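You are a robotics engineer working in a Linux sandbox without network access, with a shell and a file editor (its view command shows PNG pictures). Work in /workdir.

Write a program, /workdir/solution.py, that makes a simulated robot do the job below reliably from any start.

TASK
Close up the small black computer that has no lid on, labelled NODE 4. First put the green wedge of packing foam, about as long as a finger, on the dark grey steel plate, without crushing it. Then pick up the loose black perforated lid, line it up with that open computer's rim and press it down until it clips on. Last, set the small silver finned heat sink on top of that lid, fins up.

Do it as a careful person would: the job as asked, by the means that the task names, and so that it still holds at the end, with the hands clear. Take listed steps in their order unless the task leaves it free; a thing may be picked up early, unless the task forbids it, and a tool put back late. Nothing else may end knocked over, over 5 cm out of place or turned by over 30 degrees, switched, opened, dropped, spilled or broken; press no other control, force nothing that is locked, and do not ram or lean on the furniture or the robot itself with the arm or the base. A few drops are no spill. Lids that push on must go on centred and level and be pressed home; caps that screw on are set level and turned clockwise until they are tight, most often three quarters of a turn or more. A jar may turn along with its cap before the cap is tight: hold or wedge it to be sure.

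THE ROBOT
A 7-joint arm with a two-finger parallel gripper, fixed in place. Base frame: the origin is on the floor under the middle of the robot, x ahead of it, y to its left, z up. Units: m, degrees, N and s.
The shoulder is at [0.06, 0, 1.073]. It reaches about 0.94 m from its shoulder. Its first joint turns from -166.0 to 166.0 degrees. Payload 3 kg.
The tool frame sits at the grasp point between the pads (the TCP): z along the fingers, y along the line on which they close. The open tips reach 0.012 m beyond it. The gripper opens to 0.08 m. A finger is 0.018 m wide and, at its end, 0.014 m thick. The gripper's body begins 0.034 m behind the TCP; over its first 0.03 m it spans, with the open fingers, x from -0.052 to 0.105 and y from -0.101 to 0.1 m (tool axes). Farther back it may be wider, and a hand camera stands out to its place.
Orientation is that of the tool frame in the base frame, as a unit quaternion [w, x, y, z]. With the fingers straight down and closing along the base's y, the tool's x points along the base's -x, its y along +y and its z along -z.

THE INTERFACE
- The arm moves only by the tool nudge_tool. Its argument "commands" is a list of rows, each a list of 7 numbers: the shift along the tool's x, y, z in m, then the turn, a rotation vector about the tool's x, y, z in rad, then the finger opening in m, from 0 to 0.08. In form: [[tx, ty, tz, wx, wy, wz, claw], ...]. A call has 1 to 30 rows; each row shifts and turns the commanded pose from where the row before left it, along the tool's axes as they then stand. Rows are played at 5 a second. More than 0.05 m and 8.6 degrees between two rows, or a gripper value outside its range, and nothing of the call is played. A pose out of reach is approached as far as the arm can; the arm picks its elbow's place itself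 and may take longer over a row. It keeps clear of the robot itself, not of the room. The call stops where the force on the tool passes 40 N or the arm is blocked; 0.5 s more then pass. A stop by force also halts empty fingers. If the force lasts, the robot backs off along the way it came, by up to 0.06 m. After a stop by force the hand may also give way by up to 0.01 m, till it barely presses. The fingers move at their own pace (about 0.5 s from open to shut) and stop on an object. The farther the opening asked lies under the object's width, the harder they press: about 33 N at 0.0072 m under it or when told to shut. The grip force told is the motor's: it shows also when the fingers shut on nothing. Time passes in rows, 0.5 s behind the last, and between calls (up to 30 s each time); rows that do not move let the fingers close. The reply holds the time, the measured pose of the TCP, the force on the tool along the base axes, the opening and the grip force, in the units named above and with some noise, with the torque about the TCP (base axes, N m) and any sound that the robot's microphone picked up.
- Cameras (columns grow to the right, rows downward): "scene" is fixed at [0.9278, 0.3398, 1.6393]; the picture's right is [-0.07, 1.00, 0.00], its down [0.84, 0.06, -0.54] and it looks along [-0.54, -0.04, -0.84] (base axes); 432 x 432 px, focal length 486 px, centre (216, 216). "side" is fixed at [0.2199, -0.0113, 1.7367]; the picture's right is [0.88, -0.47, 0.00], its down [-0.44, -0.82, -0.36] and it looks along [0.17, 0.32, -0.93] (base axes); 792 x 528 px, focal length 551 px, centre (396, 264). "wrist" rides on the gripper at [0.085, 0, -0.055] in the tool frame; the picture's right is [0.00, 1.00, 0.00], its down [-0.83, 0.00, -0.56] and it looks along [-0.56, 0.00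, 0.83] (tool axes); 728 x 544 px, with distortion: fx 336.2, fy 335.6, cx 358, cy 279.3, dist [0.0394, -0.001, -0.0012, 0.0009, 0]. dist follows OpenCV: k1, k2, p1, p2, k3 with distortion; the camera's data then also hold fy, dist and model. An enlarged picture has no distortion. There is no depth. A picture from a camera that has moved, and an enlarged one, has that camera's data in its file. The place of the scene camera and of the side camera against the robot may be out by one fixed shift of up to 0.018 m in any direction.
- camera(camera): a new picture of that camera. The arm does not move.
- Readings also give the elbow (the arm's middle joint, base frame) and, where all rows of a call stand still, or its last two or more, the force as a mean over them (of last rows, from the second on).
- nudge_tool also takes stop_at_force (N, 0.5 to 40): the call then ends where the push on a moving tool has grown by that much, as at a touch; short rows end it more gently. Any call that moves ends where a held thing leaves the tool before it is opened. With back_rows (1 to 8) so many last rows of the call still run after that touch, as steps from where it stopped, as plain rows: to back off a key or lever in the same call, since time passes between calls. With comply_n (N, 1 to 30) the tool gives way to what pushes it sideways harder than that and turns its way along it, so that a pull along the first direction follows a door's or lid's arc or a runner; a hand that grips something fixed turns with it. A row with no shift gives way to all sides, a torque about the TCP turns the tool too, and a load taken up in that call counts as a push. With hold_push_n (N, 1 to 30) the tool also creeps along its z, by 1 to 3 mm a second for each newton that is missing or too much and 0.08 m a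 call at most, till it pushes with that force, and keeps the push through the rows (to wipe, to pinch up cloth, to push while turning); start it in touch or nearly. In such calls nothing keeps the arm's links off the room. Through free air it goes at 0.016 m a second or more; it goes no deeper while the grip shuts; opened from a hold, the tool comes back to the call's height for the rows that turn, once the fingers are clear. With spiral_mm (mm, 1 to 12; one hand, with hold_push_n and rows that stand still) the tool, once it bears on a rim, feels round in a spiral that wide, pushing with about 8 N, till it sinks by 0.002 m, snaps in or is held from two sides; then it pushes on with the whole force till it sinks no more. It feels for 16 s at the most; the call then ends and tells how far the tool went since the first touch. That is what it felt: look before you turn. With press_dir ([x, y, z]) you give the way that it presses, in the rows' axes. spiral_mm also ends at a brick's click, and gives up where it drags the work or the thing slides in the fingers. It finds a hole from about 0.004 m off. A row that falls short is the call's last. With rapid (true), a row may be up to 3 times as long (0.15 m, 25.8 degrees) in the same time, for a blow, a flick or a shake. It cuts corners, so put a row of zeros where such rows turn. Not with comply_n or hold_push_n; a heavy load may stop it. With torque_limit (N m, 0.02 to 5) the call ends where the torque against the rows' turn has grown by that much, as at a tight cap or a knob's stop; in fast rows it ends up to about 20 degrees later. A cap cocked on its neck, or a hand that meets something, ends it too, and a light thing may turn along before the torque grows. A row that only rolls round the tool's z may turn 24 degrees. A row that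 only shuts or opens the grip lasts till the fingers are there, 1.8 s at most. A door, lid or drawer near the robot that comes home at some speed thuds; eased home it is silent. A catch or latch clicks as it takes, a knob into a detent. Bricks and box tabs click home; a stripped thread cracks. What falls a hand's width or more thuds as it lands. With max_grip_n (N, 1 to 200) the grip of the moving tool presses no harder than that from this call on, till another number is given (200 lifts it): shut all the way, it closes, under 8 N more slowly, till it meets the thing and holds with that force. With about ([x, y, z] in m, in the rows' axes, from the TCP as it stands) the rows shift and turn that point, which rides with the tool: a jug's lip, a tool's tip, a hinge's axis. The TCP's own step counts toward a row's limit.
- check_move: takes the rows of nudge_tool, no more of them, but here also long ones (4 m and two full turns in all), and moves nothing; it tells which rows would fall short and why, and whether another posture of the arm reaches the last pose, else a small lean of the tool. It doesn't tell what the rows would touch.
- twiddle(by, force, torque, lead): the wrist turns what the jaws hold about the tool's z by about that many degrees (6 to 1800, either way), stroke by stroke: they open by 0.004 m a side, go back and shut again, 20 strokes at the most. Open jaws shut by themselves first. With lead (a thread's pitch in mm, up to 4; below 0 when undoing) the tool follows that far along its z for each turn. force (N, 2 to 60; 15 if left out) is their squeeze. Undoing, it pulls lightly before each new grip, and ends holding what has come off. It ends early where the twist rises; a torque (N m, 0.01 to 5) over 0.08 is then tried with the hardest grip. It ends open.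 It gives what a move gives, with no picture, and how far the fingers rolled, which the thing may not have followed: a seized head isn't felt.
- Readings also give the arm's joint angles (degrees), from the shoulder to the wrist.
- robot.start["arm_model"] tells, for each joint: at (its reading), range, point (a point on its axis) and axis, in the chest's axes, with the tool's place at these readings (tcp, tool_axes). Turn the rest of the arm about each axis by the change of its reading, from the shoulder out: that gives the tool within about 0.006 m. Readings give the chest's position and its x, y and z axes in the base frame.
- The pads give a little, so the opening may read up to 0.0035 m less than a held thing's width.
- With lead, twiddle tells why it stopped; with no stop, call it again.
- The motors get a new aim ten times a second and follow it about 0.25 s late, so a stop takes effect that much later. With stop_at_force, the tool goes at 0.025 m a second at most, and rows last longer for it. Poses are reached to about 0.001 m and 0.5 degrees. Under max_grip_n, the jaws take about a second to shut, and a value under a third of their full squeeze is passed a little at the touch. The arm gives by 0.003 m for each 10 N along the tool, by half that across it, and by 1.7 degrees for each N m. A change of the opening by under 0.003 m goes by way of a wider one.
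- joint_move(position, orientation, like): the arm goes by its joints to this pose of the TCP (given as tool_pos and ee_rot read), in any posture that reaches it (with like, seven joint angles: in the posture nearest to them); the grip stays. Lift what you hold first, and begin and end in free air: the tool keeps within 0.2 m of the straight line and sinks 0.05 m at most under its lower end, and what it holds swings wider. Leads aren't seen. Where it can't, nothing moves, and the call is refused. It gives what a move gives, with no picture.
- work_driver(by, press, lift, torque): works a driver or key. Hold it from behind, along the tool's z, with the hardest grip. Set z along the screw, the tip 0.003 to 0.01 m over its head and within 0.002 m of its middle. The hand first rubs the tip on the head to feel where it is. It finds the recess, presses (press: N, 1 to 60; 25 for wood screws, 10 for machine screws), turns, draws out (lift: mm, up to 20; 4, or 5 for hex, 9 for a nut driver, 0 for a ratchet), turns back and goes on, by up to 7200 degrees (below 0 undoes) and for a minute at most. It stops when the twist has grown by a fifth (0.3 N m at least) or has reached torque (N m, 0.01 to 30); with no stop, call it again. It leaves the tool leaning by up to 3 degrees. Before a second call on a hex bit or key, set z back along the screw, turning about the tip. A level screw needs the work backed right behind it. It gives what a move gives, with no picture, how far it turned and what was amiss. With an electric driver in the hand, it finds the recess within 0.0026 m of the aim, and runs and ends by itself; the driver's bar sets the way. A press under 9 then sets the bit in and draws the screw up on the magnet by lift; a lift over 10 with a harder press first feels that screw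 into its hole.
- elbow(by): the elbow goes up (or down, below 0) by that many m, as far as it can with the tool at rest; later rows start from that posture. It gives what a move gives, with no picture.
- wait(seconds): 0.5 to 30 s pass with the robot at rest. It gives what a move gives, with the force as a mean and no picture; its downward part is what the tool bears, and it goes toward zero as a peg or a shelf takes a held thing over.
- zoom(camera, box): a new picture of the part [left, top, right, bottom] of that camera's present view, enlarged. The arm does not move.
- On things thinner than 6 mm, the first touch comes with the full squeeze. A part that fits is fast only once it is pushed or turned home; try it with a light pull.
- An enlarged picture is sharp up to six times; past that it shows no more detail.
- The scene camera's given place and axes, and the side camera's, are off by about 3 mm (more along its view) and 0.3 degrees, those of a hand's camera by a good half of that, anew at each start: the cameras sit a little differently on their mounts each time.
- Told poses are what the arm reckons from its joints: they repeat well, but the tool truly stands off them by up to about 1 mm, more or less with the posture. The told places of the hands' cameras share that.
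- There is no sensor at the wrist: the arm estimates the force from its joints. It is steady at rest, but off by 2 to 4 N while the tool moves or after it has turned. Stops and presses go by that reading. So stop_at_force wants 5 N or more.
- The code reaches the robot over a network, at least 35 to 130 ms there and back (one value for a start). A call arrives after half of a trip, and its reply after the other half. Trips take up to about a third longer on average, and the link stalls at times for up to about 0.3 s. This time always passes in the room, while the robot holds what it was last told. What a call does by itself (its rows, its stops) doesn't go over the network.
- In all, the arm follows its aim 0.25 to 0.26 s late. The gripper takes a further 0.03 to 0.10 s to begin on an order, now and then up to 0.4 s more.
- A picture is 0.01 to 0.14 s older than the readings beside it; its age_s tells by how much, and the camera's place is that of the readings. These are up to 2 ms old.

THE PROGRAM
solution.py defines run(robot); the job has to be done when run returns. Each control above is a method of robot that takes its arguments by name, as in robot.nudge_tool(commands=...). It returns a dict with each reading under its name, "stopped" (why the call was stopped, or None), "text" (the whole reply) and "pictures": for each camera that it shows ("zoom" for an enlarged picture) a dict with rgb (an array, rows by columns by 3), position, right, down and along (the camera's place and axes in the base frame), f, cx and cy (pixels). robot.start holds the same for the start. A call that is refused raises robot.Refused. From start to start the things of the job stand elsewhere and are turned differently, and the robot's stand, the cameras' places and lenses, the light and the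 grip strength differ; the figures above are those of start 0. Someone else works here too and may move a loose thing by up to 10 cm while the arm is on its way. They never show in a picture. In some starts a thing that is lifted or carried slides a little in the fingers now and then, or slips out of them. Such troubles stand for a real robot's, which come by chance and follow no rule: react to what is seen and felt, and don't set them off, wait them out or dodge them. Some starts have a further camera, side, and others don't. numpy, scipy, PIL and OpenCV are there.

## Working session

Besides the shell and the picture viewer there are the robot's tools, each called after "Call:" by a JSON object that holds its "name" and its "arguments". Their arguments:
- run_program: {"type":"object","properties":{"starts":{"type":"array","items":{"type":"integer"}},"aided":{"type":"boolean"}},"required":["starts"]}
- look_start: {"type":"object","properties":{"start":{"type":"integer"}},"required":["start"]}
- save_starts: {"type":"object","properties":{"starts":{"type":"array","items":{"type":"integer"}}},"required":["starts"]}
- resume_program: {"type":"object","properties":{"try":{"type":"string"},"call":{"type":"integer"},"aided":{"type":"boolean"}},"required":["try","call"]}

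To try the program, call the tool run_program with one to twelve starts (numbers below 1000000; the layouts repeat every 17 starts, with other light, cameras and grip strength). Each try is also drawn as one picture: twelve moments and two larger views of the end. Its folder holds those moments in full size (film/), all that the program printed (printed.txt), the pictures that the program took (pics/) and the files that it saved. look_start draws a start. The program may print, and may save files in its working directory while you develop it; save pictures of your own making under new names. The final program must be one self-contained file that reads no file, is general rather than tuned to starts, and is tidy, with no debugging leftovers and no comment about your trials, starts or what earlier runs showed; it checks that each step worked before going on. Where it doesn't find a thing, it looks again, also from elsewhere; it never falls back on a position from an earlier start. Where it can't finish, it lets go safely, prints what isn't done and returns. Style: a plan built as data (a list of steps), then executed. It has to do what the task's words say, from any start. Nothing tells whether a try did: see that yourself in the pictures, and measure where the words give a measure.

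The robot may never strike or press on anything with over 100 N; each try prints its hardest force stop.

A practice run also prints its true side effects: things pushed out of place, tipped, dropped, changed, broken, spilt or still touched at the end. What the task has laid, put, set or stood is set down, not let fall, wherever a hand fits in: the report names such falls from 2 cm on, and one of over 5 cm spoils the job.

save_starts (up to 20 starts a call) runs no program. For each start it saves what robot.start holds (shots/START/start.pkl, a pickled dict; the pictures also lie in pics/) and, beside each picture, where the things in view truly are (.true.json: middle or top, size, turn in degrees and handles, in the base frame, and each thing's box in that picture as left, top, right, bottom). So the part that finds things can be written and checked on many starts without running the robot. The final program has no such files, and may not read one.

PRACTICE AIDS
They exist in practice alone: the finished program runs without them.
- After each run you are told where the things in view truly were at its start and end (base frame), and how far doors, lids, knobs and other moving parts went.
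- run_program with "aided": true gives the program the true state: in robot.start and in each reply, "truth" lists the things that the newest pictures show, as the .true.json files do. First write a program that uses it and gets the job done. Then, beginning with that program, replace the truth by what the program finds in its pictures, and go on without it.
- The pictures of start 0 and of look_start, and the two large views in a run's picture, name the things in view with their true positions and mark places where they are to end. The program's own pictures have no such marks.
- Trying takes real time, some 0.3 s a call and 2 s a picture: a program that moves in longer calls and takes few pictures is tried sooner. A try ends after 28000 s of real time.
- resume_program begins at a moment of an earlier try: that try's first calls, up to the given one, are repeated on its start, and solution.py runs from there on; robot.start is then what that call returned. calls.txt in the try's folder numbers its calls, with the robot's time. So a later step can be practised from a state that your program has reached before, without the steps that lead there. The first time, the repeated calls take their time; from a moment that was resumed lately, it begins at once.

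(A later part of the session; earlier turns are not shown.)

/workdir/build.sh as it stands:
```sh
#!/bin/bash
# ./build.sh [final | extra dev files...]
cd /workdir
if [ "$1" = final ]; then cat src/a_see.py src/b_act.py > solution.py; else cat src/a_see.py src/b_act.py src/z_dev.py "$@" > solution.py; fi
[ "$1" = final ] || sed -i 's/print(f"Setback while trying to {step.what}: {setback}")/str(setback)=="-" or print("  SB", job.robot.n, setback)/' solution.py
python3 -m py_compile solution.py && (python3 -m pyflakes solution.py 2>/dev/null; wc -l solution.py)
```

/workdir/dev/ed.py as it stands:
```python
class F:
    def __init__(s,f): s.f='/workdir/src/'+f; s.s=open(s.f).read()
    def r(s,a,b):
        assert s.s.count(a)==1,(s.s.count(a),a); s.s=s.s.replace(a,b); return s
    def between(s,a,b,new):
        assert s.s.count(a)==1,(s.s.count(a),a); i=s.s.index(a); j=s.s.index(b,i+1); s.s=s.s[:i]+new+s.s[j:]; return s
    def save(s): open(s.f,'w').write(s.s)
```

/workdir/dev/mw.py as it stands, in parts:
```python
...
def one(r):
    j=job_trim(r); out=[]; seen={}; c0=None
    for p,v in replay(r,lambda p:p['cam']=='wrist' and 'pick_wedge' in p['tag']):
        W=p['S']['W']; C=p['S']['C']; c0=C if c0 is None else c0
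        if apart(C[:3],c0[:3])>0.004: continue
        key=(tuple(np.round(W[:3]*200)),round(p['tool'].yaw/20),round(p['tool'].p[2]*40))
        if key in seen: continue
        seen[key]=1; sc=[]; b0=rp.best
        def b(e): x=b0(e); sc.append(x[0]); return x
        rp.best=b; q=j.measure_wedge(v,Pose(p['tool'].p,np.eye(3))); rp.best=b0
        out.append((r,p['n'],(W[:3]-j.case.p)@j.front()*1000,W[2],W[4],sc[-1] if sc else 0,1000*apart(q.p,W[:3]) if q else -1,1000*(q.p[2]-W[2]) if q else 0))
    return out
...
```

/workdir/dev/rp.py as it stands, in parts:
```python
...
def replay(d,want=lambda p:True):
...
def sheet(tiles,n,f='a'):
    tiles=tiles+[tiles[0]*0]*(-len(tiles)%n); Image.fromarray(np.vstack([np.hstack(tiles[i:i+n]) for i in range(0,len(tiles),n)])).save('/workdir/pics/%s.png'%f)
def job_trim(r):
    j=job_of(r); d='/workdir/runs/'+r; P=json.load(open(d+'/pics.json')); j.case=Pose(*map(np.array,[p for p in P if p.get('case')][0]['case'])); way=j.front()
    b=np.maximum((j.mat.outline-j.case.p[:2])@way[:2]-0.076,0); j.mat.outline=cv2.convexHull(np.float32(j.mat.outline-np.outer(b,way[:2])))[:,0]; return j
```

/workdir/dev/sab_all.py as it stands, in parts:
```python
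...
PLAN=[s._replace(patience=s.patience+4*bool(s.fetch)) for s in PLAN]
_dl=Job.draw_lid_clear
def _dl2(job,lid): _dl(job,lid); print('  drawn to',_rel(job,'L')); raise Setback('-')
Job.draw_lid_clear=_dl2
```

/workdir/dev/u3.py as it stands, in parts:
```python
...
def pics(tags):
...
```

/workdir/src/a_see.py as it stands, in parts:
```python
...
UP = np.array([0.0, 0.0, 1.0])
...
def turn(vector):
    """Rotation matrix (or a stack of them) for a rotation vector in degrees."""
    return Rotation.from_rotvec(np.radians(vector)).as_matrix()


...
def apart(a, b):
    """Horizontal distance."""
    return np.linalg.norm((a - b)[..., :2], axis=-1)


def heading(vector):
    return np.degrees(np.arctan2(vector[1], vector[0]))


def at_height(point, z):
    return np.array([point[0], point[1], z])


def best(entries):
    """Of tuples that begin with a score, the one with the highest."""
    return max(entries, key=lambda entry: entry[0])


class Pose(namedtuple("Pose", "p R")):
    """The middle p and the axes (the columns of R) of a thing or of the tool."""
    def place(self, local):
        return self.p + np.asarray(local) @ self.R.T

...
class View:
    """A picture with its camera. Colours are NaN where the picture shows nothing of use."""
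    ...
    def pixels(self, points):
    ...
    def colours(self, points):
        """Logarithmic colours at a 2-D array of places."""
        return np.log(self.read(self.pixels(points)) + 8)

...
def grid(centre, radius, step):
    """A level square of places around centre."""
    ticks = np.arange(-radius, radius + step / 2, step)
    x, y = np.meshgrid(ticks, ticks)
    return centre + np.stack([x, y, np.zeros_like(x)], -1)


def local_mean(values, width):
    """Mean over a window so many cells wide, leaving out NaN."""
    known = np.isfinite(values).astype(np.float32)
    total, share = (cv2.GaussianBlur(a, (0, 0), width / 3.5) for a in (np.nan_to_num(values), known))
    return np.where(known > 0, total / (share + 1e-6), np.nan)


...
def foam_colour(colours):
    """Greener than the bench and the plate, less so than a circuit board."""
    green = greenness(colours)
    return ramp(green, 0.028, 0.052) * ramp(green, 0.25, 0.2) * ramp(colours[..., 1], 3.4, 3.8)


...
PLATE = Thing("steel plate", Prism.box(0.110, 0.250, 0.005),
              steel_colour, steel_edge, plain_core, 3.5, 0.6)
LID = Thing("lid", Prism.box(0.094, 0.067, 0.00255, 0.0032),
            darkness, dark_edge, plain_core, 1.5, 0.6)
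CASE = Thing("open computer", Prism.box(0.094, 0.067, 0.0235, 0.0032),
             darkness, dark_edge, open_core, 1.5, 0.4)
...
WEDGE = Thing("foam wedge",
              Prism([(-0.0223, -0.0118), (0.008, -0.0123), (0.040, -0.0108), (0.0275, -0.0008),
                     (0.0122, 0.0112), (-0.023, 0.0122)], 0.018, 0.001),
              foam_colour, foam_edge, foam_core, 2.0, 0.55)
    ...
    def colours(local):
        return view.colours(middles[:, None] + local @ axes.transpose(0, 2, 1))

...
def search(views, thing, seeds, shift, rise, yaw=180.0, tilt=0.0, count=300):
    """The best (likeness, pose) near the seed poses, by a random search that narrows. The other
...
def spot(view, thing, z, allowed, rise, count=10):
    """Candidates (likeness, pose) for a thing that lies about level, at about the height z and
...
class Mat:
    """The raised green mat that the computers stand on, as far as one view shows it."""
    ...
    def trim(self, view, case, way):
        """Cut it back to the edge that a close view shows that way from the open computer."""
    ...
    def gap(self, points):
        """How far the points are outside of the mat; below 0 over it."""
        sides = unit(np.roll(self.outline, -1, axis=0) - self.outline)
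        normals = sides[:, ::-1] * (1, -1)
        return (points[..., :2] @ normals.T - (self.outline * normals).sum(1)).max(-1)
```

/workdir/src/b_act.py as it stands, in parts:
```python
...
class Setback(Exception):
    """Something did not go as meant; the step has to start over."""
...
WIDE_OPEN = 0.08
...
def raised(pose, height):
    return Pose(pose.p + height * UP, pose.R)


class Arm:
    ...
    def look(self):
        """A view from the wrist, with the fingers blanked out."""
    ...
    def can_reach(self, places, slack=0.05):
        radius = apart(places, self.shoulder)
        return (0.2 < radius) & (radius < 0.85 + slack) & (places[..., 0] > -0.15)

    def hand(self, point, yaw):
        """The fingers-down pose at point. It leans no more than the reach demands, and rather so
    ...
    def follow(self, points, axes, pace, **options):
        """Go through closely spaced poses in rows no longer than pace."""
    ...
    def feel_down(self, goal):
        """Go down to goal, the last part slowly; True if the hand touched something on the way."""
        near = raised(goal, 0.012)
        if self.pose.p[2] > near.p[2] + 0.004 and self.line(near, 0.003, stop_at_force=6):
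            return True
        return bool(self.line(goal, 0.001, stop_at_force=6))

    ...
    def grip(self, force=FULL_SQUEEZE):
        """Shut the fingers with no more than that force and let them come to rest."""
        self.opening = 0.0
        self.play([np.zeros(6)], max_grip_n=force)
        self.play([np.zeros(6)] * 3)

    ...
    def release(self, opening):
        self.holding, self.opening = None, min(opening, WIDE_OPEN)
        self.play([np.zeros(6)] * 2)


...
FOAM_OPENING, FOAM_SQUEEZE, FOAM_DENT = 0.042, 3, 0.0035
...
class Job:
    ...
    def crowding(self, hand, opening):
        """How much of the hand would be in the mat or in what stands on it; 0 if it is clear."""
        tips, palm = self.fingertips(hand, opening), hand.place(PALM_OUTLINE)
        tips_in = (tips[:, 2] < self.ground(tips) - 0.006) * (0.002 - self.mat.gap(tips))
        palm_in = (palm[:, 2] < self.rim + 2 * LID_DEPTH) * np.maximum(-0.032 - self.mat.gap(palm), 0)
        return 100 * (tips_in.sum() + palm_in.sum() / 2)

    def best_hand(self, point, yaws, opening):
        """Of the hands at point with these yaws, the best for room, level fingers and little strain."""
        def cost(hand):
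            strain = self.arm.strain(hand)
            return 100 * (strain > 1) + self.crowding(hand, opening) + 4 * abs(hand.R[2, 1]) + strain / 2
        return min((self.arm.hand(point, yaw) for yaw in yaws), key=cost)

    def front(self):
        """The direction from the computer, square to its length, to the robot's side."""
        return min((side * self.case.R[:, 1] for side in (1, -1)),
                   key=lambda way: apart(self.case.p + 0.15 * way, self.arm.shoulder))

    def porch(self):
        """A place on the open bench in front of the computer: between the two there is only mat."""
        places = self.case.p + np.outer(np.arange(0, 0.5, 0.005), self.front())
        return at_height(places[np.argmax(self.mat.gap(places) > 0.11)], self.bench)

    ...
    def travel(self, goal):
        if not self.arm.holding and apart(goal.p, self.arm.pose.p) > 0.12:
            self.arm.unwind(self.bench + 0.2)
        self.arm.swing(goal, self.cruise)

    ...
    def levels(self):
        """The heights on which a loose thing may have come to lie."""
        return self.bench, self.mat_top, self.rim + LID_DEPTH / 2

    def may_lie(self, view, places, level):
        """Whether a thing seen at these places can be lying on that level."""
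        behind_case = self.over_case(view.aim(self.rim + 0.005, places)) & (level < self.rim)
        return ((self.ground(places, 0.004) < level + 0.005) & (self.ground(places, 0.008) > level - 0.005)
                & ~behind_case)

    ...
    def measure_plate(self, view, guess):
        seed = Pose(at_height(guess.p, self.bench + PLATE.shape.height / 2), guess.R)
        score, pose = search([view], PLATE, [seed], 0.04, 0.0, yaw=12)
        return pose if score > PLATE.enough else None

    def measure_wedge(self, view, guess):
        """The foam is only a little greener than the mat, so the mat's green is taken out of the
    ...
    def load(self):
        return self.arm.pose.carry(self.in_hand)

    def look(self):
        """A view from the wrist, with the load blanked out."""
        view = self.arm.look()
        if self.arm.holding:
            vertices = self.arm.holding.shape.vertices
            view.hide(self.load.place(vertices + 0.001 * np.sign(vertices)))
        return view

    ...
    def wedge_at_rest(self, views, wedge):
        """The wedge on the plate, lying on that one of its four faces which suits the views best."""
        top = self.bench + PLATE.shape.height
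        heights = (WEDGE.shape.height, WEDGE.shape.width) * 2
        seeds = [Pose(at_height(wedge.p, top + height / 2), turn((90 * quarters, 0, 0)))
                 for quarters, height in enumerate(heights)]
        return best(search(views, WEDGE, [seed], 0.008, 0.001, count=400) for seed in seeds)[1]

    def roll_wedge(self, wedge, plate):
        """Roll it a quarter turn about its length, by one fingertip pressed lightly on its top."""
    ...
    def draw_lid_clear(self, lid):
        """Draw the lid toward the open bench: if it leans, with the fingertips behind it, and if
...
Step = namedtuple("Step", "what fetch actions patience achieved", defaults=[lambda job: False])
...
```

```bash
cd /workdir/dev && cat > /tmp/e.py <<'E'
from ed import F
F('a_see.py').r('''    """The raised green mat that the computers stand on, as far as one view shows it."""
''','''    """The raised green mat that the computers stand on. Where the picture ends near the open
    computer, the mat is taken to go on."""
''').r('''        points = np.r_[places[ours], case.place(CASE.shape.vertices)]
''','''        unseen = np.isnan(green) & (apart(places, case.p) < 0.25)
        points = np.r_[places[ours | unseen], case.place(CASE.shape.vertices)]
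''').save()
F('b_act.py').r('''                if pose:
                    self.last_seen[thing.name] = pose
''','''                if pose and self.arm.can_reach(pose.p, 0):
                    self.last_seen[thing.name] = pose
''').r('''        seeds = []
        for level in self.levels():
            places = grid(at_height(guess.p, level + 0.007), 0.15, 0.004)
            foam = local_mean(foam_colour(view.colours(places)), 6) > 0.6
            seeds += list(places[foam & self.may_lie(view, places, level)])
        if not seeds:
            return None
        score, pose = best(search([view], WEDGE, [Pose(seed, turn((roll, 0, 0))) for seed in seeds],
                                  0.005, 0.004, tilt=8, count=400) for roll in (0, 90, 180, 270))
''','''        fits = [(0.0, None)]
        for level in self.levels():
            places = grid(at_height(guess.p, level + 0.007), 0.15, 0.004)
            foam = local_mean(foam_colour(view.colours(places)), 6) > 0.6
            seeds = places[foam & self.may_lie(view, places, level)]
            if len(seeds):
                fits += [search([view], WEDGE, [Pose(seed, turn((roll, 0, 0))) for seed in seeds],
                                0.005, 0.004, tilt=8, count=400) for roll in (0, 90, 180, 270)]
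        score, pose = best(fits)
''').save()
E
cp -r ../src /tmp/src_053; (OMP_NUM_THREADS=1 python3 mw.py '047*' '048*' '052*' '053*'); python3 - < /tmp/e.py; echo AFTER; OMP_NUM_THREADS=1 python3 mw.py '047*' '048*' '052*' '053*'
```

```text
138 of 149 good; score pct [0.61 0.75 0.97] err [7.5 9.3]
047_start411 #35 y8 z0.830 t37 score 0.81 err 19 dz 19
047_start415 #14 y15 z0.835 t13 score 0.83 err 21 dz 16
053_start422 #105 y211 z0.789 t180 score 0.00 err -1 dz 0
053_start422 #107 y211 z0.789 t180 score 0.00 err -1 dz 0
053_start425 #17 y14 z0.835 t13 score 0.53 err -1 dz 0
053_start425 #19 y14 z0.835 t13 score 0.67 err 200 dz -51
053_start425 #21 y14 z0.835 t13 score 0.66 err 219 dz -48
053_start425 #33 y13 z0.835 t13 score 0.64 err 192 dz -50
053_start425 #45 y13 z0.835 t13 score 0.64 err 191 dz -46
053_start425 #55 y12 z0.835 t13 score 0.66 err 266 dz -51
053_start426 #35 y57 z0.823 t90 score 0.78 err 30 dz -11
AFTER
138 of 149 good; score pct [0.65 0.78 0.97] err [7.7 9.6]
047_start411 #35 y8 z0.830 t37 score 0.81 err 19 dz 19
047_start416 #35 y59 z0.814 t0 score 0.75 err 27 dz 29
047_start416 #39 y59 z0.814 t0 score 0.76 err 28 dz 29
053_start422 #105 y211 z0.789 t180 score 0.00 err -1 dz 0
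053_start422 #107 y211 z0.789 t180 score 0.00 err -1 dz 0
053_start425 #17 y14 z0.835 t13 score 0.63 err 137 dz -28
053_start425 #21 y14 z0.835 t13 score 0.69 err 221 dz -47
053_start425 #33 y13 z0.835 t13 score 0.64 err 193 dz -52
053_start425 #45 y13 z0.835 t13 score 0.74 err 301 dz -52
053_start425 #55 y12 z0.835 t13 score 0.68 err 135 dz -21
053_start426 #46 y71 z0.814 t180 score 0.62 err 33 dz -5
```

```bash
cd /workdir && grep -n -e '^==' -e '^!!' runs/053_start421/log.txt | head -30; awk '/== check_wedge/{f=1} /== pick_lid/{f=0} f' runs/053_start421/log.txt | grep -e 'W=' -e 'search foam' -e measure_wedge | sed -e 's/ q \[[^]]*\]//; s/Pose//; s/ t[0-9.]*$//; s/nudge //' | sed -E 's/^.*(#[0-9]+).*(W=\[[^]]*\]).*/\1 \2/' | awk '/^search/{printf "%s ", substr($5,2,5); next} {print}' | cut -c1-200 | head -70
```

```text
2:== measure_bench
8:== measure_case
20:== spot_plate
23:== pick_wedge
48:== recover
54:== pick_wedge
76:!! Setback('the foam wedge lay where the fingers could not get round it')
77:== recover
80:== pick_wedge
103:!! Setback('the foam wedge lay where the fingers could not get round it')
104:== recover
107:== pick_wedge
130:== lay_wedge
138:== check_wedge
317:== pick_lid
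341:== recover
347:== pick_lid
372:== recover
378:== pick_lid
394:== seat_lid
408:== press_lid_home
416:== check_lid
423:== pick_sink
499:== recover
505:== pick_sink
525:== recover
531:== pick_sink
551:== set_sink_down
562:== check_sink
568:== withdraw
0.713 0.671 0.997 0.844 measure_wedge -> ([0.3582 0.045  0.7948] yaw 7.1 tilt 0.7)
0.637 0.594 0.999 0.566 0.537 0.450 0.911 0.543 #83 W=[0.362, 0.051, 0.792, -140.0, 180.0]
#84 W=[0.36, 0.06, 0.79, -173.0, 90.0]
0.763 0.967 0.712 0.905 measure_wedge -> ([0.3572 0.0612 0.7927] yaw 7.1 tilt 85.1)
0.591 1.000 0.537 0.777 0.640 0.904 0.414 0.621 #91 W=[0.36, 0.06, 0.789, -173.0, 90.0]
#92 W=[0.359, 0.061, 0.79, -173.0, 90.0]
0.803 1.000 0.794 0.990 measure_wedge -> ([0.3535 0.0603 0.7987] yaw 7.2 tilt 88.6)
0.574 1.000 0.583 0.829 0.611 0.900 0.482 0.631 0.815 0.888 0.803 0.979 measure_wedge -> ([0.3623 0.06   0.7916] yaw -172.6 tilt 79.7)
0.581 0.996 0.555 0.820 0.617 0.915 0.505 0.629 0.825 0.994 0.798 0.994 measure_wedge -> ([0.3614 0.0628 0.7919] yaw -173.2 tilt 80.0)
0.600 1.000 0.555 0.848 0.599 0.864 0.485 0.668 #117 W=[0.358, 0.06, 0.79, -173.0, 90.0]
0.817 0.868 0.795 1.000 measure_wedge -> ([0.3633 0.06   0.7892] yaw -172.5 tilt 77.5)
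0.619 0.999 0.580 0.814 0.594 0.850 0.479 0.598 0.833 0.914 0.833 1.000 measure_wedge -> ([0.3627 0.0599 0.789 ] yaw -173.4 tilt 78.1)
0.583 1.000 0.566 0.827 0.607 0.923 0.471 0.621 #132 W=[0.359, 0.06, 0.79, -173.0, 90.0]
#133 W=[0.358, 0.06, 0.79, -173.0, 90.0]
0.804 0.999 0.784 0.998 measure_wedge -> ([0.3499 0.0591 0.8041] yaw 5.4 tilt 87.3)
0.604 0.998 0.582 0.833 0.588 0.835 0.473 0.611 #140 W=[0.358, 0.06, 0.789, -173.0, 90.0]
#141 W=[0.357, 0.068, 0.794, 155.0, 0.0]
```

```bash
cd /workdir && cp /tmp/src_053/b_act.py src/b_act.py && cd dev && cat > /tmp/e.py <<'E'
from ed import F
F('b_act.py').r('''                if pose:
                    self.last_seen[thing.name] = pose
''','''                if pose and self.arm.can_reach(pose.p, 0):
                    self.last_seen[thing.name] = pose
''').save()
E
python3 - < /tmp/e.py; cd ..; sed -n 138,317p runs/053_start421/log.txt | grep -v -e '^search' -e camera -e ^measure | sed -e 's/ q \[[^]]*\]//; s/Pose//; s/ t[0-9.]*$//; s/nudge //; s/ the row.s line, as far along as the tool got/TOUCH/;s/{.stop_at_force.: 12}/S12/' | cut -c1-170
```

```text
== check_wedge
  #77 143.0 2  [0.359, 0.0434, 0.8645] F [-0.6, -0.3, -2.9] w 0.08 0.0   
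  #79 147.6 14  [0.3588, 0.0433, 0.8644] F [-0.3, -0.4, -1.8] w 0.08 0.1   
  #81 151.9 14  [0.3566, 0.0104, 0.8241] F [-0.3, 1.2, -1.6] w 0.08 0.2   
  #82 152.9 2  [0.3566, 0.0102, 0.821] F [-1.0, 1.1, -0.6] w 0.08 0.0   
  #83 154.7 6 S12 [0.3559, 0.0103, 0.8122] F [0.8, 0.4, 1.6] w 0.08 0.2    W=[0.362, 0.051, 0.792, -140.0, 180.0]
  #84 159.1 19 S12 [0.3518, 0.0436, 0.8077] F [0.4, -2.6, -1.8] w 0.08 0.1    W=[0.36, 0.06, 0.79, -173.0, 90.0]
  #85 160.5 4  [0.3519, 0.0442, 0.8624] F [0.0, -1.3, -1.8] w 0.08 0.1   
  #87 165.5 15  [0.352, 0.0439, 0.8627] F [-0.4, -0.9, -1.5] w 0.08 0.0   
  #89 169.9 14  [0.3551, 0.0197, 0.83] F [0.0, -0.2, -1.0] w 0.08 0.2   
  #90 170.9 2  [0.3548, 0.0194, 0.8258] F [-0.8, -0.1, -0.4] w 0.08 0.0   
  #91 172.5 5 S12 [0.3547, 0.0196, 0.8185] F [1.4, -1.3, 3.2] w 0.0799 0.0    W=[0.36, 0.06, 0.789, -173.0, 90.0]
  #92 177.8 24 S12 [0.3486, 0.0603, 0.8115] F [0.0, -2.3, -1.3] w 0.08 0.0    W=[0.359, 0.061, 0.79, -173.0, 90.0]
  #93 179.2 4  [0.3488, 0.06, 0.8669] F [-1.0, 0.0, -2.2] w 0.08 0.1   
  #95 183.7 14  [0.3488, 0.0603, 0.8665] F [-2.1, -0.3, -2.1] w 0.08 0.0   
  #97 188.1 14  [0.3538, 0.0202, 0.8307] F [-1.8, 1.1, -1.4] w 0.08 0.1   
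  #98 189.1 2  [0.3535, 0.0202, 0.8263] F [-1.2, 0.2, -0.2] w 0.08 0.0   
  #99 190.8 5 S12 [0.3538, 0.0197, 0.8196] F [0.7, 0.0, 0.6] w 0.08 0.0 TOUCH  
  #100 196.2 24 S12 [0.3483, 0.0604, 0.8133] F [-0.9, -0.8, 0.8] w 0.08 0.0   
  #101 197.6 4  [0.3484, 0.06, 0.8682] F [1.0, -0.2, -1.1] w 0.08 0.0   
  #103 202.0 14  [0.3486, 0.0603, 0.8684] F [-1.6, -1.3, -1.9] w 0.08 0.1   
  #105 206.4 14  [0.3547, 0.0205, 0.8288] F [-0.4, 1.1, -0.7] w 0.08 0.1   
  #106 207.4 2  [0.3532, 0.0202, 0.826] F [-0.1, 0.5, -0.5] w 0.08 0.0   
  #107 209.3 6 S12 [0.3544, 0.0197, 0.8194] F [0.4, 0.4, 0.9] w 0.08 0.2 TOUCH  
  #108 214.7 24 S12 [0.3488, 0.0601, 0.8135] F [-0.1, -1.3, -0.5] w 0.08 0.1   
  #109 216.1 4  [0.349, 0.0608, 0.8679] F [0.3, 0.5, -1.5] w 0.08 0.1   
  #111 220.9 14  [0.3486, 0.0606, 0.8679] F [-0.9, -0.9, -0.8] w 0.08 0.0   
  #113 225.3 14  [0.355, 0.0206, 0.8293] F [-1.7, 1.2, 0.3] w 0.08 0.1   
  #114 226.3 2  [0.3529, 0.0212, 0.8254] F [-0.7, 1.3, 0.5] w 0.08 0.0   
  #115 227.3 2  [0.3537, 0.0203, 0.8253] F [-0.6, 1.5, 1.2] w 0.08 0.0   
  #116 229.0 5 S12 [0.3546, 0.0199, 0.8199] F [0.7, -1.0, 0.2] w 0.08 0.1 TOUCH  
  #117 234.4 24 S12 [0.3504, 0.0605, 0.8133] F [0.7, -2.2, -1.0] w 0.08 0.0    W=[0.358, 0.06, 0.79, -173.0, 90.0]
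  #118 235.8 4  [0.3498, 0.0608, 0.8679] F [0.6, 0.0, -2.2] w 0.08 0.0   
  #120 240.3 14  [0.3497, 0.0609, 0.8679] F [-1.2, 0.4, -1.2] w 0.08 0.1   
  #122 244.9 14  [0.3532, 0.0195, 0.8304] F [0.9, 0.7, 0.7] w 0.08 0.1   
  #123 245.9 2  [0.3517, 0.0204, 0.8259] F [0.5, -0.4, 0.6] w 0.08 0.1   
  #124 247.7 6 S12 [0.353, 0.0201, 0.8194] F [-1.6, 2.0, 0.2] w 0.08 0.0 TOUCH  
  #125 253.1 24 S12 [0.3478, 0.0616, 0.8127] F [1.7, -0.8, -0.4] w 0.08 0.1   
  #126 254.5 4  [0.3481, 0.0616, 0.8677] F [1.9, -1.5, -1.6] w 0.08 0.1   
  #128 259.5 14  [0.348, 0.0614, 0.868] F [-1.1, -1.8, -0.7] w 0.08 0.0   
  #130 264.0 14  [0.3529, 0.02, 0.8287] F [0.7, -0.1, 0.5] w 0.08 0.2   
  #131 265.0 2  [0.3528, 0.0199, 0.8257] F [1.0, -0.6, 0.2] w 0.08 0.0   
  #132 266.8 6 S12 [0.3518, 0.0192, 0.82] F [1.3, -0.4, 0.3] w 0.08 0.0 TOUCH   W=[0.359, 0.06, 0.79, -173.0, 90.0]
  #133 272.2 24 S12 [0.3466, 0.0601, 0.8132] F [0.4, -1.1, -0.8] w 0.08 0.0    W=[0.358, 0.06, 0.79, -173.0, 90.0]
  #134 273.6 4  [0.3466, 0.0608, 0.8681] F [-1.9, 2.0, -2.4] w 0.08 0.0   
  #136 278.5 14  [0.3473, 0.0604, 0.8683] F [-2.4, 0.7, -2.1] w 0.08 0.1   
  #138 283.0 14  [0.3528, 0.0197, 0.8301] F [-0.9, 2.1, 0.4] w 0.08 0.0   
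  #139 284.0 2  [0.3519, 0.0201, 0.8269] F [-0.9, 1.5, 0.4] w 0.08 0.1   
  #140 285.7 6 S12 [0.353, 0.0199, 0.8191] F [-0.2, 0.0, 3.4] w 0.08 0.1    W=[0.358, 0.06, 0.789, -173.0, 90.0]
  #141 291.1 24 S12 [0.3483, 0.0617, 0.8114] F [0.2, -1.4, -2.1] w 0.08 0.0    W=[0.357, 0.068, 0.794, 155.0, 0.0]
  #142 292.5 4  [0.3479, 0.0617, 0.8659] F [-0.5, -1.7, -2.7] w 0.08 0.0   
== pick_lid
```

```bash
cd /workdir/dev && cat >> rp.py <<'E'
def job_remat(r):
    j=job_trim(r); it=replay(r); wide=None
    for p,v in it:
        if 'measure_case' not in p['tag']:
            if wide is not None: break
            continue
        if p['cam']!='wrist': wide=v; W=[]
        elif wide is not None: W.append(v)
    g=min(spot(wide,CASE,j.bench+0.035,j.arm.can_reach,0.0),key=lambda e:apart(e[1].p,j.case.p))[1]
    j.mat=Mat(wide,g,j.case.p); j.mat.trim(W[-2],j.case,j.front()); return j
E
cat > /tmp/m.py <<'E'
from rp import *
import warnings; warnings.simplefilter('ignore')
tiles=[]
for d in sorted(glob.glob('/workdir/runs/05[23]*'))+glob.glob('/workdir/runs/044_start21[25]'):
    r=os.path.basename(d); j=job_remat(r)
    o=j.mat.outline-j.case.p[:2]; x=o@j.case.R[:2,0]; y=o@j.front()[:2]
    S=json.load(open(d+'/pics.json'))[5]['S']
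    print(r,'x %.0f..%.0f y %.0f..%.0f'%(x.min()*1000,x.max()*1000,y.min()*1000,y.max()*1000),'gap',[round(float(j.mat.gap(np.array(S[k][:3])))*1000) for k in 'LHP'],'porch %.0f'%(1000*apart(j.porch(),j.case.p)))
    f=d+'/pics/000_scene.png'; v=View(load(f)); im=cv2.copyMakeBorder(load(f)['rgb'].copy(),0,120,100,100,0)
    cv2.polylines(im,[np.int32(v.pixels(np.c_[j.mat.outline,np.full(len(o),j.mat_top)])+(100,0))],True,(255,0,0),2); tiles.append(cv2.resize(im[150:],(316,201),interpolation=cv2.INTER_AREA))
sheet(tiles,4)
E
python3 - < /tmp/m.py; sed -i 's/job_trim(r)/job_remat(r)/' mw.py;  OMP_NUM_THREADS=1 python3 mw.py '047*' '052*' '053*'
```

```text
052_start501 x -183..343 y -249..76 gap [203, 85, 391] porch 190
052_start502 x -142..358 y -250..76 gap [202, 198, 275] porch 190
052_start503 x -164..344 y -246..76 gap [203, 260, 277] porch 190
052_start504 x -157..248 y -248..76 gap [206, 146, 271] porch 185
052_start505 x -149..338 y -250..76 gap [202, 207, 310] porch 190
052_start506 x -238..304 y -248..76 gap [205, 203, 376] porch 185
052_start507 x -187..347 y -249..76 gap [203, 208, 239] porch 190
052_start508 x -211..249 y -249..76 gap [206, 60, 282] porch 185
052_start509 x -245..356 y -252..76 gap [202, 340, 331] porch 190
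052_start510 x -138..347 y -249..76 gap [203, 245, 312] porch 190
052_start511 x -180..266 y -249..76 gap [205, 92, 329] porch 190
052_start512 x -223..250 y -247..76 gap [206, 184, 432] porch 185
053_start421 x -206..282 y -248..77 gap [206, 202, 376] porch 185
053_start422 x -224..344 y -249..76 gap [201, 201, 227] porch 190
053_start423 x -219..249 y -249..76 gap [205, 60, 288] porch 185
053_start424 x -244..306 y -249..76 gap [204, 340, 351] porch 190
053_start425 x -252..246 y -247..76 gap [205, 245, 294] porch 185
053_start426 x -198..350 y -249..78 gap [201, 89, 307] porch 190
044_start215 x -199..247 y -249..76 gap [208, 151, 273] porch 185
044_start212 x -245..251 y -246..76 gap [204, 86, 389] porch 185
123 of 133 good; score pct [0.56 0.77 0.97] err [7.7 9.5]
047_start411 #35 y8 z0.830 t37 score 0.81 err 19 dz 19
053_start422 #105 y211 z0.789 t180 score 0.00 err -1 dz 0
053_start422 #107 y211 z0.789 t180 score 0.00 err -1 dz 0
053_start425 #17 y14 z0.835 t13 score 0.00 err -1 dz 0
053_start425 #19 y14 z0.835 t13 score 0.85 err 16 dz 7
053_start425 #21 y14 z0.835 t13 score 0.25 err -1 dz 0
053_start425 #33 y13 z0.835 t13 score 0.33 err -1 dz 0
053_start425 #45 y13 z0.835 t13 score 0.00 err -1 dz 0
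053_start425 #55 y12 z0.835 t13 score 0.43 err -1 dz 0
053_start426 #35 y57 z0.823 t90 score 0.83 err 16 dz -6
```

View /workdir/pics/a.png

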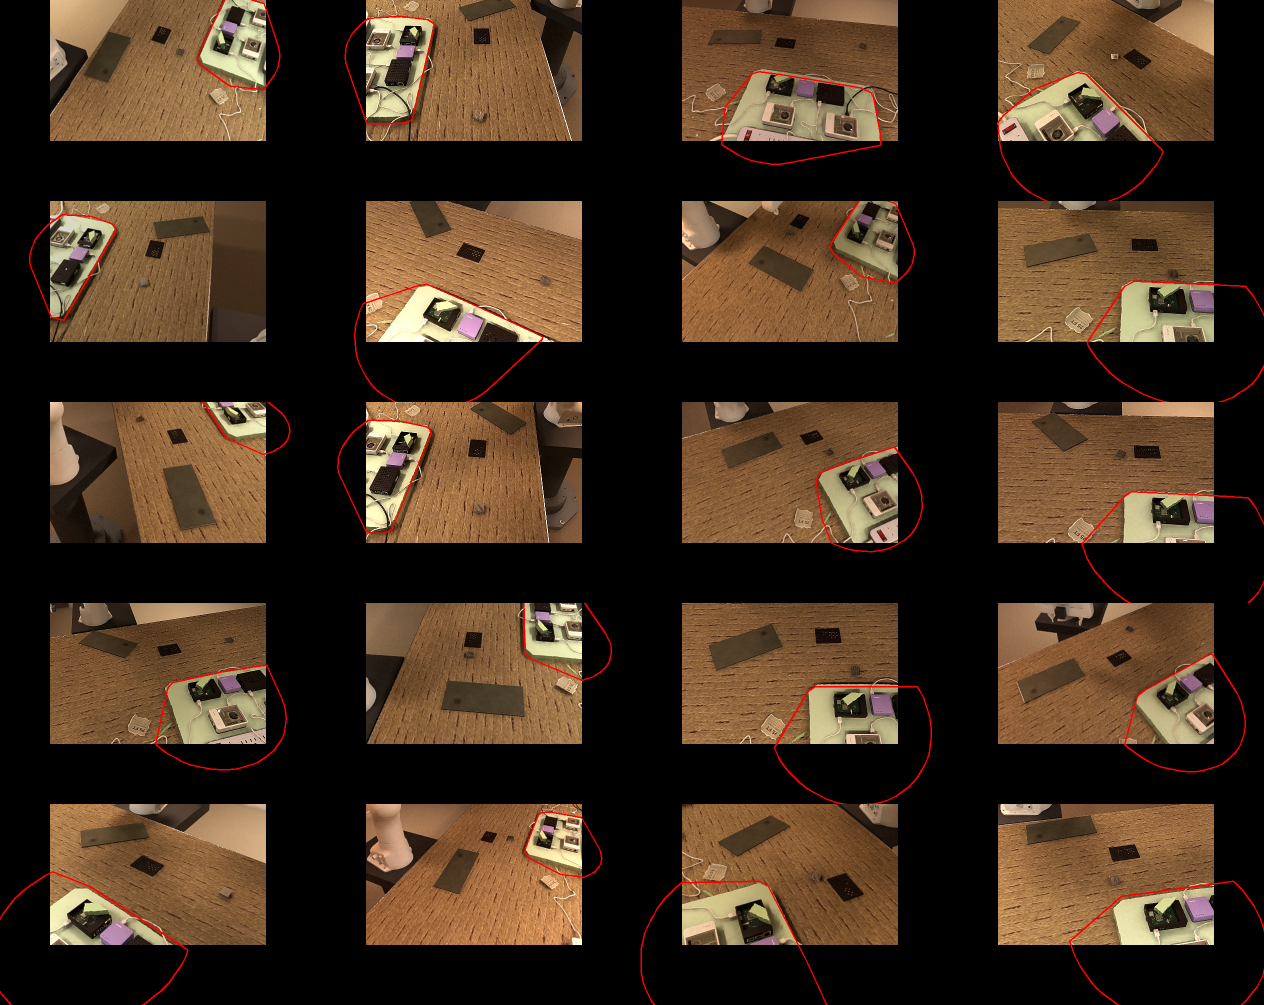

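```bash
cd /workdir/dev && cat > /tmp/e.py <<'E'
from ed import F
F('b_act.py').r('''        self.arm.follow(points, np.array([hand.R] * len(points)), 0.002, stop_at_force=12)
''','''        points = np.r_[[self.arm.pose.p], points]
        self.arm.follow(points, np.array([hand.R] * len(points)), 0.002, stop_at_force=12)
''').save()
E
python3 - < /tmp/e.py; cat > roll.py <<'E'
def _rolls(job):
    job.arm.release(WIDE_OPEN); job.last_seen[WEDGE.name]=Pose(_S['W'][:3],np.eye(3))
    for i in range(14):
        view=job.look(); wedge=job.measure_wedge(view,job.last_seen[WEDGE.name]); plate=job.measure_plate(view,job.last_seen[PLATE.name])
        wedge=job.wedge_at_rest([view],wedge)
        job.travel(job.best_hand(job.arm.pose.p, wedge.yaw + np.array([90, -90]), WIDE_OPEN))
        wedge=job.last_seen[WEDGE.name]=job.wedge_at_rest([view,job.look()],wedge)
        b=_S['W'].copy(); n=_J['robot'].n; job.roll_wedge(wedge,plate); print('#',n,'%.0f->%.0f z%.3f moved %.0f'%(b[4],_S['W'][4],b[2],1000*apart(b[:3],_S['W'][:3])),end='; ')
PLAN=[Step('rolls',None,[_rolls],1)]
E
cd ..; python3 dev/res.py 053_start421 77 3 dev/roll.py
```

```text
1605 solution.py
```

Call:
{"name": "resume_program", "arguments": {"try": "053_start421", "call": 77, "aided": true}}

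```text
start 421: the program ran to its end; ended at 406 s after 119 calls; force stops 0; side effects: none; picture: runs/054_start421/film.png
truly, at the start (base frame, m): foam wedge middle [0.746, 0.34, 0.835], turned -91.0 degrees; steel plate middle [0.36, 0.045, 0.782], turned 139.0 degrees; studded computer middle [0.76, 0.333, 0.817], turned 87.0 degrees; heat sink middle [0.493, 0.588, 0.785], turned 90.0 degrees; black computer lid middle [0.48, 0.3, 0.782], turned -90.0 degrees; torn card scrap middle [0.808, 0.096, 0.783], its own corners [[0.802, 0.134, 0.783], [0.771, 0.09, 0.791], [0.819, 0.061, 0.786], [0.848, 0.104, 0.784]], 100% lying open
truly, at the end (base frame, m): foam wedge middle [0.363, 0.038, 0.794], turned 157.0 degrees; steel plate middle [0.36, 0.045, 0.782], turned 139.0 degrees; studded computer middle [0.76, 0.333, 0.817], turned 87.0 degrees; heat sink middle [0.493, 0.588, 0.785], turned 90.0 degrees; black computer lid middle [0.48, 0.3, 0.782], turned -90.0 degrees; torn card scrap middle [0.808, 0.096, 0.783], its own corners [[0.802, 0.134, 0.783], [0.771, 0.09, 0.791], [0.819, 0.061, 0.786], [0.848, 0.104, 0.784]], 100% lying open
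truly, parts that move: node 4 power button slides from 0 (shut) to 1 (open) mm: -0 at the start, -0 to -0 on the way, -0 at the end; node 2 cooling fan turns from 0 (shut) to 360 (open) degrees: -0 at the start, -0 to -0 on the way, -0 at the end
# 4 180->90 z0.794 moved 5; # 13 90->90 z0.790 moved 0; # 21 90->0 z0.790 moved 7; # 29 0->0 z0.794 moved 36; # 37 0->0 z0.794 moved 0; # 45 0->90 z0.794 moved 20; # 53 90->0 z0.802 moved 14; # 61 0->0 z0.794 moved 3; # 69 0->0 z0.794 moved 0; # 77 0->0 z0.794 moved 2; # 85 0->0 z0.794 moved 0; # 93 0->90 z0.794 moved 21; # 101 90->0 z0.802 moved 12; # 109 0->0 z0.794 moved 0; Done: the wedge is on the plate, the lid is clipped on and the heat sink stands on it.
clock 401.5 calls 114 bench 0.7801 lens [-1.0522 -0.7514  2.2835]
```

```bash
cd /workdir; echo "FOAM_DENT=0.005" > /tmp/fd.py; python3 dev/res.py 053_start421 77 3 dev/roll.py /tmp/fd.py
```

```text
1606 solution.py
```

Call:
{"name": "resume_program", "arguments": {"try": "053_start421", "call": 77, "aided": true}}

```text
start 421: the program ran to its end; ended at 412 s after 120 calls; force stops 0; side effects: foam wedge tipped; picture: runs/055_start421/film.png
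truly, at the start (base frame, m): foam wedge middle [0.746, 0.34, 0.835], turned -91.0 degrees; steel plate middle [0.36, 0.045, 0.782], turned 139.0 degrees; studded computer middle [0.76, 0.333, 0.817], turned 87.0 degrees; heat sink middle [0.493, 0.588, 0.785], turned 90.0 degrees; black computer lid middle [0.48, 0.3, 0.782], turned -90.0 degrees; torn card scrap middle [0.808, 0.096, 0.783], its own corners [[0.802, 0.134, 0.783], [0.771, 0.09, 0.791], [0.819, 0.061, 0.786], [0.848, 0.104, 0.784]], 100% lying open
truly, at the end (base frame, m): foam wedge middle [0.362, 0.058, 0.802], turned -171.0 degrees; steel plate middle [0.36, 0.045, 0.782], turned 139.0 degrees; studded computer middle [0.76, 0.333, 0.817], turned 87.0 degrees; heat sink middle [0.493, 0.588, 0.785], turned 90.0 degrees; black computer lid middle [0.48, 0.3, 0.782], turned -90.0 degrees; torn card scrap middle [0.808, 0.096, 0.783], its own corners [[0.802, 0.134, 0.783], [0.771, 0.09, 0.791], [0.819, 0.061, 0.786], [0.848, 0.104, 0.784]], 100% lying open
# 4 180->90 z0.794 moved 6; # 13 90->90 z0.790 moved 0; # 21 90->0 z0.790 moved 6; # 29 0->0 z0.794 moved 4; # 37 0->0 z0.794 moved 4; # 46 0->0 z0.794 moved 35; # 54 0->0 z0.794 moved 3; # 62 0->90 z0.794 moved 19; # 70 90->0 z0.802 moved 17; # 78 0->90 z0.794 moved 20; # 86 90->0 z0.802 moved 16; # 94 0->90 z0.794 moved 7; # 102 90->0 z0.790 moved 5; # 110 0->90 z0.794 moved 20; Done: the wedge is on the plate, the lid is clipped on and the heat sink stands on it.
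clock 407.5 calls 115 bench 0.7801 lens [-1.0522 -0.7514  2.2835]
```

```bash
cd /workdir/dev && cat > /tmp/e.py <<'E'
from ed import F
F('b_act.py').r('''FOAM_OPENING, FOAM_SQUEEZE, FOAM_DENT = 0.042, 3, 0.0035
''','''FOAM_OPENING, FOAM_SQUEEZE = 0.042, 3
WIPING_DENT, ROLLING_DENT = 0.0035, 0.005      # how far a fingertip sinks into the foam to move it
''').r("+ height - FOAM_DENT, hand","+ height - WIPING_DENT, hand").r("raised(arm.pose, -FOAM_DENT)","raised(arm.pose, -WIPING_DENT)").r("(height - FOAM_DENT) * UP","(height - ROLLING_DENT) * UP"
).between('''        elif lid.tilt > 4 or lid.p[2] > self.bench + 0.01 or self.crowding(hand, WIDE_OPEN):''','''        arm.grip()
        if arm.snapped:''','''        elif lid.tilt > 4 or lid.p[2] > self.bench + 0.01 or self.crowding(hand, WIDE_OPEN):
            self.draw_lid(lid, self.front())
            raise Setback("the lid lay where the fingers could not get round it")
        elif self.lid_misses > 1:
            self.lid_misses = 0
            along = self.case.R[:, 0]
            self.draw_lid(lid, along * np.sign(along @ (lid.p - self.last_seen[PLATE.name].p)))
            raise Setback("something beside the lid may be in the fingers' way")
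        elif not arm.feel_down(raised(hand, -0.006)) or arm.pose.p[2] > hand.p[2] + 0.006:
            self.lid_misses += 1
            raise Setback("the fingers do not come down beside the lid")
''').r('''    def draw_lid_clear(self, lid):
        """Draw the lid toward the open bench: if it leans, with the fingertips behind it, and if
        it lies flat, with the fingertips on top."""
        arm, way = self.arm, self.front()
        top = lid.place(LID.shape.vertices)[:, 2].max()
        behind = LID.shape.width / 2 * np.cos(np.radians(lid.tilt)) + 0.015 if lid.tilt > 12 else 0.0
        if top < self.rim + 0.005:
            behind = min(behind, (lid.p - self.case.p) @ way - CASE.shape.width / 2 - 0.013)
        hand = arm.hand(at_height(lid.p - behind * way, arm.pose.p[2]), heading(-way))
''','''    def draw_lid(self, lid, way):
        """Draw the lid that way to where there is more room: if it leans, with the fingertips
        behind it, and if it lies flat, with the fingertips on top."""
        arm, front = self.arm, self.front()
        top = lid.place(LID.shape.vertices)[:, 2].max()
        behind = LID.shape.width / 2 * np.cos(np.radians(lid.tilt)) + 0.015 if lid.tilt > 12 else 0.0
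        if top < self.rim + 0.005:
            behind = min(behind, (lid.p - self.case.p) @ front - CASE.shape.width / 2 - 0.013)
        hand = arm.hand(at_height(lid.p - behind * front, arm.pose.p[2]), heading(-front))
''').r('''            raise Setback("the fingers missed the lid")
''','''            raise Setback("the fingers missed the lid")
        self.lid_misses = 0
''').save()
E
python3 - < /tmp/e.py; sed -i 's/_dl=Job.draw_lid_clear/_dl=Job.draw_lid/; s/def _dl2(job,lid): _dl(job,lid)/def _dl2(job,lid,way): _dl(job,lid,way)/; s/Job.draw_lid_clear=_dl2/Job.draw_lid=_dl2/' sab_all.py; grep -n draw_lid *.py; cd ..; grep -n -e '^==' -e '^!!' runs/053_start426/log.txt | sed -n 12,40p;  dev/lg 053_start426 | grep -n -B3 -A12 'could not get round\|Setback(.-.)' | tail -60
```

```text
sab_all.py:20:_dl=Job.draw_lid
sab_all.py:22:Job.draw_lid=_dl2
sab_lid.py:16:_dl=Job.draw_lid_clear
sab_lid.py:18:Job.draw_lid_clear=_dl2
sab_true.py:9:_dl=Job.draw_lid_clear
sab_true.py:11:Job.draw_lid_clear=_dl2
solution_034.py:1205:            self.draw_lid_clear(lid)
solution_034.py:1217:    def draw_lid_clear(self, lid):
107:== pick_wedge
129:!! Setback('the foam wedge lay where the fingers could not get round it')
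130:== recover
133:== pick_wedge
155:!! Setback('the foam wedge lay where the fingers could not get round it')
156:== recover
159:== pick_wedge
181:!! Setback('the foam wedge lay where the fingers could not get round it')
182:== recover
185:== pick_wedge
208:== lay_wedge
216:== check_wedge
229:== pick_lid
258:== recover
264:== pick_lid
286:!! Setback('-')
287:== recover
290:== pick_lid
319:!! Setback('the fingers do not come down beside the lid')
320:== recover
323:== pick_lid
351:!! Setback('the fingers do not come down beside the lid')
352:== recover
355:== pick_lid
384:!! Setback('the fingers do not come down beside the lid')
385:== recover
388:== pick_lid
416:!! Setback('the fingers do not come down beside the lid')
417:== recover
84- #70 128.0 2 [0.5726,0.3098,0.8349] F [0.4,-2.7,-2.0] w 0.0187 0.1 
85- #71 129.3 4 [0.5725,0.3097,0.8633] F [-0.8,-1.5,-2.3] w 0.0187 0.2 
86-== pick_wedge
87- #72 132.7 14 [0.5725,0.3099,0.9177] F [3.4,-5.6,-2.0] w 0.0798 0.0 
88-measure_wedge -> ([0.5966 0.3184 0.7892] yaw 94.4 tilt 4.5)
89- #74 134.8 5 [0.5969,0.3187,0.8358] F [2.9,-5.2,-1.0] w 0.0798 0.0 
90-measure_wedge -> ([0.5971 0.3177 0.7909] yaw 93.6 tilt 1.5)
91- #76 136.3 2 [0.5975,0.318,0.836] F [2.7,-4.7,-1.5] w 0.0798 0.0 
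92- #77 140.2 17 [0.5974,0.3178,0.8493] F [-0.7,-0.4,0.5] w 0.0798 0.1 
93- #78 146.0 2 [0.5974,0.3178,0.8493] F [-0.8,-0.2,-0.2] w 0.0039 0.1 
94- #79 148.9 11 S6 [0.5979,0.3181,0.8191] F [0.3,0.2,1.3] w 0.0039 0.0 
95- #80 152.0 13 S6 [0.5967,0.3181,0.8081] F [0.5,-1.3,-0.1] w 0.0036 0.1 W=[0.603,0.323,0.788,-119.0,0.0]
96- #81 156.6 20 {'stop_at_force': 12} [0.5206,0.3216,0.8073] F [2.5,0.8,-2.4] w 0.0039 0.1 W=[0.576,0.325,0.789,-120.0,0.0] H=[0.534,0.329,0.785,93.0,0.0]
97- #82 157.7 3 [0.52,0.3213,0.8275] F [-0.6,0.8,-2.1] w 0.0039 0.0 
98:!! Setback('the foam wedge lay where the fingers could not get round it')
99-== recover
100- #83 158.8 2 [0.52,0.3213,0.8276] F [-0.4,0.0,-1.6] w 0.0187 0.0 
101- #84 159.8 2 [0.52,0.3213,0.8276] F [-0.8,0.0,-1.0] w 0.0187 0.1 
102-== pick_wedge
103- #85 163.3 15 [0.5212,0.3215,0.8808] F [4.3,-3.7,-1.0] w 0.0801 0.2 
104-measure_wedge -> ([0.5696 0.319 0.7904] yaw 92.8 tilt 3.9)
105- #87 165.4 5 [0.5695,0.3191,0.8357] F [3.9,-4.3,0.5] w 0.0801 0.0 
106-measure_wedge -> ([0.5701 0.3196 0.7913] yaw 93.2 tilt 2.8)
107- #89 166.9 2 [0.57,0.3205,0.836] F [5.0,-6.0,-0.1] w 0.0801 0.1 
108- #90 170.6 16 [0.5705,0.319,0.8491] F [-0.3,1.3,-0.2] w 0.0801 0.0 
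109- #91 176.4 2 [0.5705,0.319,0.8491] F [-0.5,1.4,-0.3] w 0.0039 0.1 
110- #92 179.1 11 S6 [0.5705,0.3204,0.8196] F [0.1,0.3,0.0] w 0.0039 0.0 
111- #93 182.5 14 S6 [0.5701,0.3195,0.8081] F [2.5,-0.3,0.8] w 0.0039 0.2 W=[0.576,0.325,0.788,-120.0,0.0]
112- #94 185.8 14 {'stop_at_force': 12} [0.5213,0.3205,0.8079] F [-2.0,-1.1,2.7] w 0.0036 0.1 W=[0.544,0.325,0.795,-119.0,30.0] H=[0.512,0.33,0.785,89.0,0.0]
113- #95 186.9 3 [0.5223,0.3201,0.8271] F [-1.1,0.8,-0.3] w 0.0039 0.0 W=[0.551,0.325,0.789,-123.0,0.0]
114:!! Setback('the foam wedge lay where the fingers could not get round it')
115-== recover
116- #96 187.9 2 [0.5223,0.3201,0.8271] F [-1.3,1.2,-0.7] w 0.019 0.0 
117- #97 188.8 2 [0.5223,0.3201,0.8271] F [-1.0,1.1,-0.4] w 0.019 0.0 
118-== pick_wedge
119- #98 192.4 15 [0.5218,0.3218,0.8802] F [2.6,-5.5,-1.0] w 0.0798 0.1 
120-measure_wedge -> ([0.5445 0.3201 0.7914] yaw 90.0 tilt 5.6)
121- #100 194.2 3 [0.5448,0.32,0.8324] F [1.8,-5.1,-0.2] w 0.0798 0.0 
122-measure_wedge -> ([0.5451 0.3215 0.7909] yaw 89.9 tilt 4.6)
123- #102 195.9 2 [0.5454,0.3215,0.8329] F [1.4,-5.5,0.5] w 0.0798 0.1 
124- #103 199.1 2 [0.5453,0.3218,0.8329] F [2.5,-5.5,-0.3] w 0.0429 0.0 
125- #104 202.2 12 S6 [0.5456,0.3214,0.8035] F [-3.8,1.4,3.8] w 0.0429 0.2 
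126- #105 203.6 14 S6 [0.5456,0.3212,0.8035] F [1.2,-0.4,2.4] w 0.0429 0.0 TOUCH 
--
188- #149 275.6 13 S6 [0.5967,0.3355,0.7966] F [-0.5,0.3,2.9] w 0.0195 0.0 
189- #150 280.4 21 {'stop_at_force': 8} [0.5172,0.3388,0.7968] F [2.6,-1.3,1.5] w 0.0195 0.8 L=[0.559,0.342,0.782,-92.0,0.0] H=[0.493,0.331,0.785,86.0,0.0]
190- #151 281.5 3 [0.517,0.3391,0.8152] F [-0.1,-0.8,-1.9] w 0.0195 0.0 L=[0.558,0.342,0.782,-92.0,0.0]
191:!! Setback('-')
192-== recover
193- #152 282.7 2 [0.517,0.3391,0.8153] F [-0.2,-1.5,-2.0] w 0.0346 0.1 
194- #153 283.8 3 [0.5172,0.3391,0.8262] F [0.2,-0.6,-2.4] w 0.0346 0.0 
195-== pick_lid
196- #154 286.0 8 [0.6794,0.3331,0.9179] F [-0.9,-0.9,-1.2] w 0.0801 0.1 
197- #156 289.4 14 [0.681,0.3338,0.9183] F [4.4,-6.4,-1.4] w 0.0801 0.1 
198-search open computer -> [0.2959,([0.7072 0.3317 0.8175] yaw 86.3 tilt 0.0)]
199-search open computer -> [0.6063,([0.7084 0.3334 0.8175] yaw 87.4 tilt 0.0)]
200-search lid -> [0.3514,([0.6989 0.3334 0.8094] yaw 97.1 tilt 5.5)]
201-search lid -> [0.3535,([0.6995 0.3357 0.8185] yaw 74.2 tilt 30.8)]
202-search lid -> [0.1779,([0.657 0.3385 0.8065] yaw 88.4 tilt 9.7)]
203-search lid -> [0.1638,([0.648 0.3394 0.7953] yaw 88.5 tilt 29.2)]
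```

```bash
cd /workdir; python3 dev/res.py 053_start426 153 4
```

```text
1604 solution.py
```

Call:
{"name": "resume_program", "arguments": {"try": "053_start426", "call": 153, "aided": true}}

```text
start 426: the program ran to its end; ended at 444 s after 104 calls; force stops 0; side effects: none; picture: runs/056_start426/film.png
truly, at the start (base frame, m): foam wedge middle [0.696, 0.34, 0.835], turned -91.0 degrees; steel plate middle [0.384, 0.023, 0.782], turned -176.0 degrees; studded computer middle [0.71, 0.333, 0.817], turned 87.0 degrees; heat sink middle [0.543, 0.328, 0.785], turned 106.0 degrees; black computer lid middle [0.43, 0.3, 0.782], turned -90.0 degrees; router power plug middle [0.672, 0.41, 0.813], turned -92.0 degrees
truly, at the end (base frame, m): foam wedge middle [0.389, 0.018, 0.794], turned 150.0 degrees; steel plate middle [0.384, 0.023, 0.782], turned -177.0 degrees; studded computer middle [0.709, 0.333, 0.817], turned 88.0 degrees; heat sink middle [0.709, 0.332, 0.838], turned 177.0 degrees; black computer lid middle [0.709, 0.333, 0.831], turned -93.0 degrees; router power plug middle [0.673, 0.41, 0.813], turned -92.0 degrees; mini router middle [0.711, 0.427, 0.817], turned -92.0 degrees; adapter lead plug middle [0.75, 0.297, 0.813], turned 88.0 degrees
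truly, parts that move: node 2 cooling fan turns from 0 (shut) to 360 (open) degrees: -0 at the start, -0 to -0 on the way, -0 at the end; node 4 power button slides from 0 (shut) to 1 (open) mm: -0 at the start, -0 to -0 on the way, -0 at the end; router reset button slides from 0 (shut) to 1 (open) mm: -0 at the start, -0 to -0 on the way, -0 at the end; node 3 power button slides from 0 (shut) to 1 (open) mm: -0 at the start, -0 to -0 on the way, -0 at the end
  SB 7 the fingers do not come down beside the lid
  SB 19 the fingers do not come down beside the lid
  SB 37 something beside the lid may be in the fingers' way
Done: the wedge is on the plate, the lid is clipped on and the heat sink stands on it.
clock 441.3 calls 99 bench 0.7809 lens [-2.8162 -0.7385 -0.8148]
```

```bash
cd /workdir
./build.sh final; rm -rf dev/src_057; cp -r src dev/src_057; awk 'length>120' solution.py
```

```text
1514 solution.py
```

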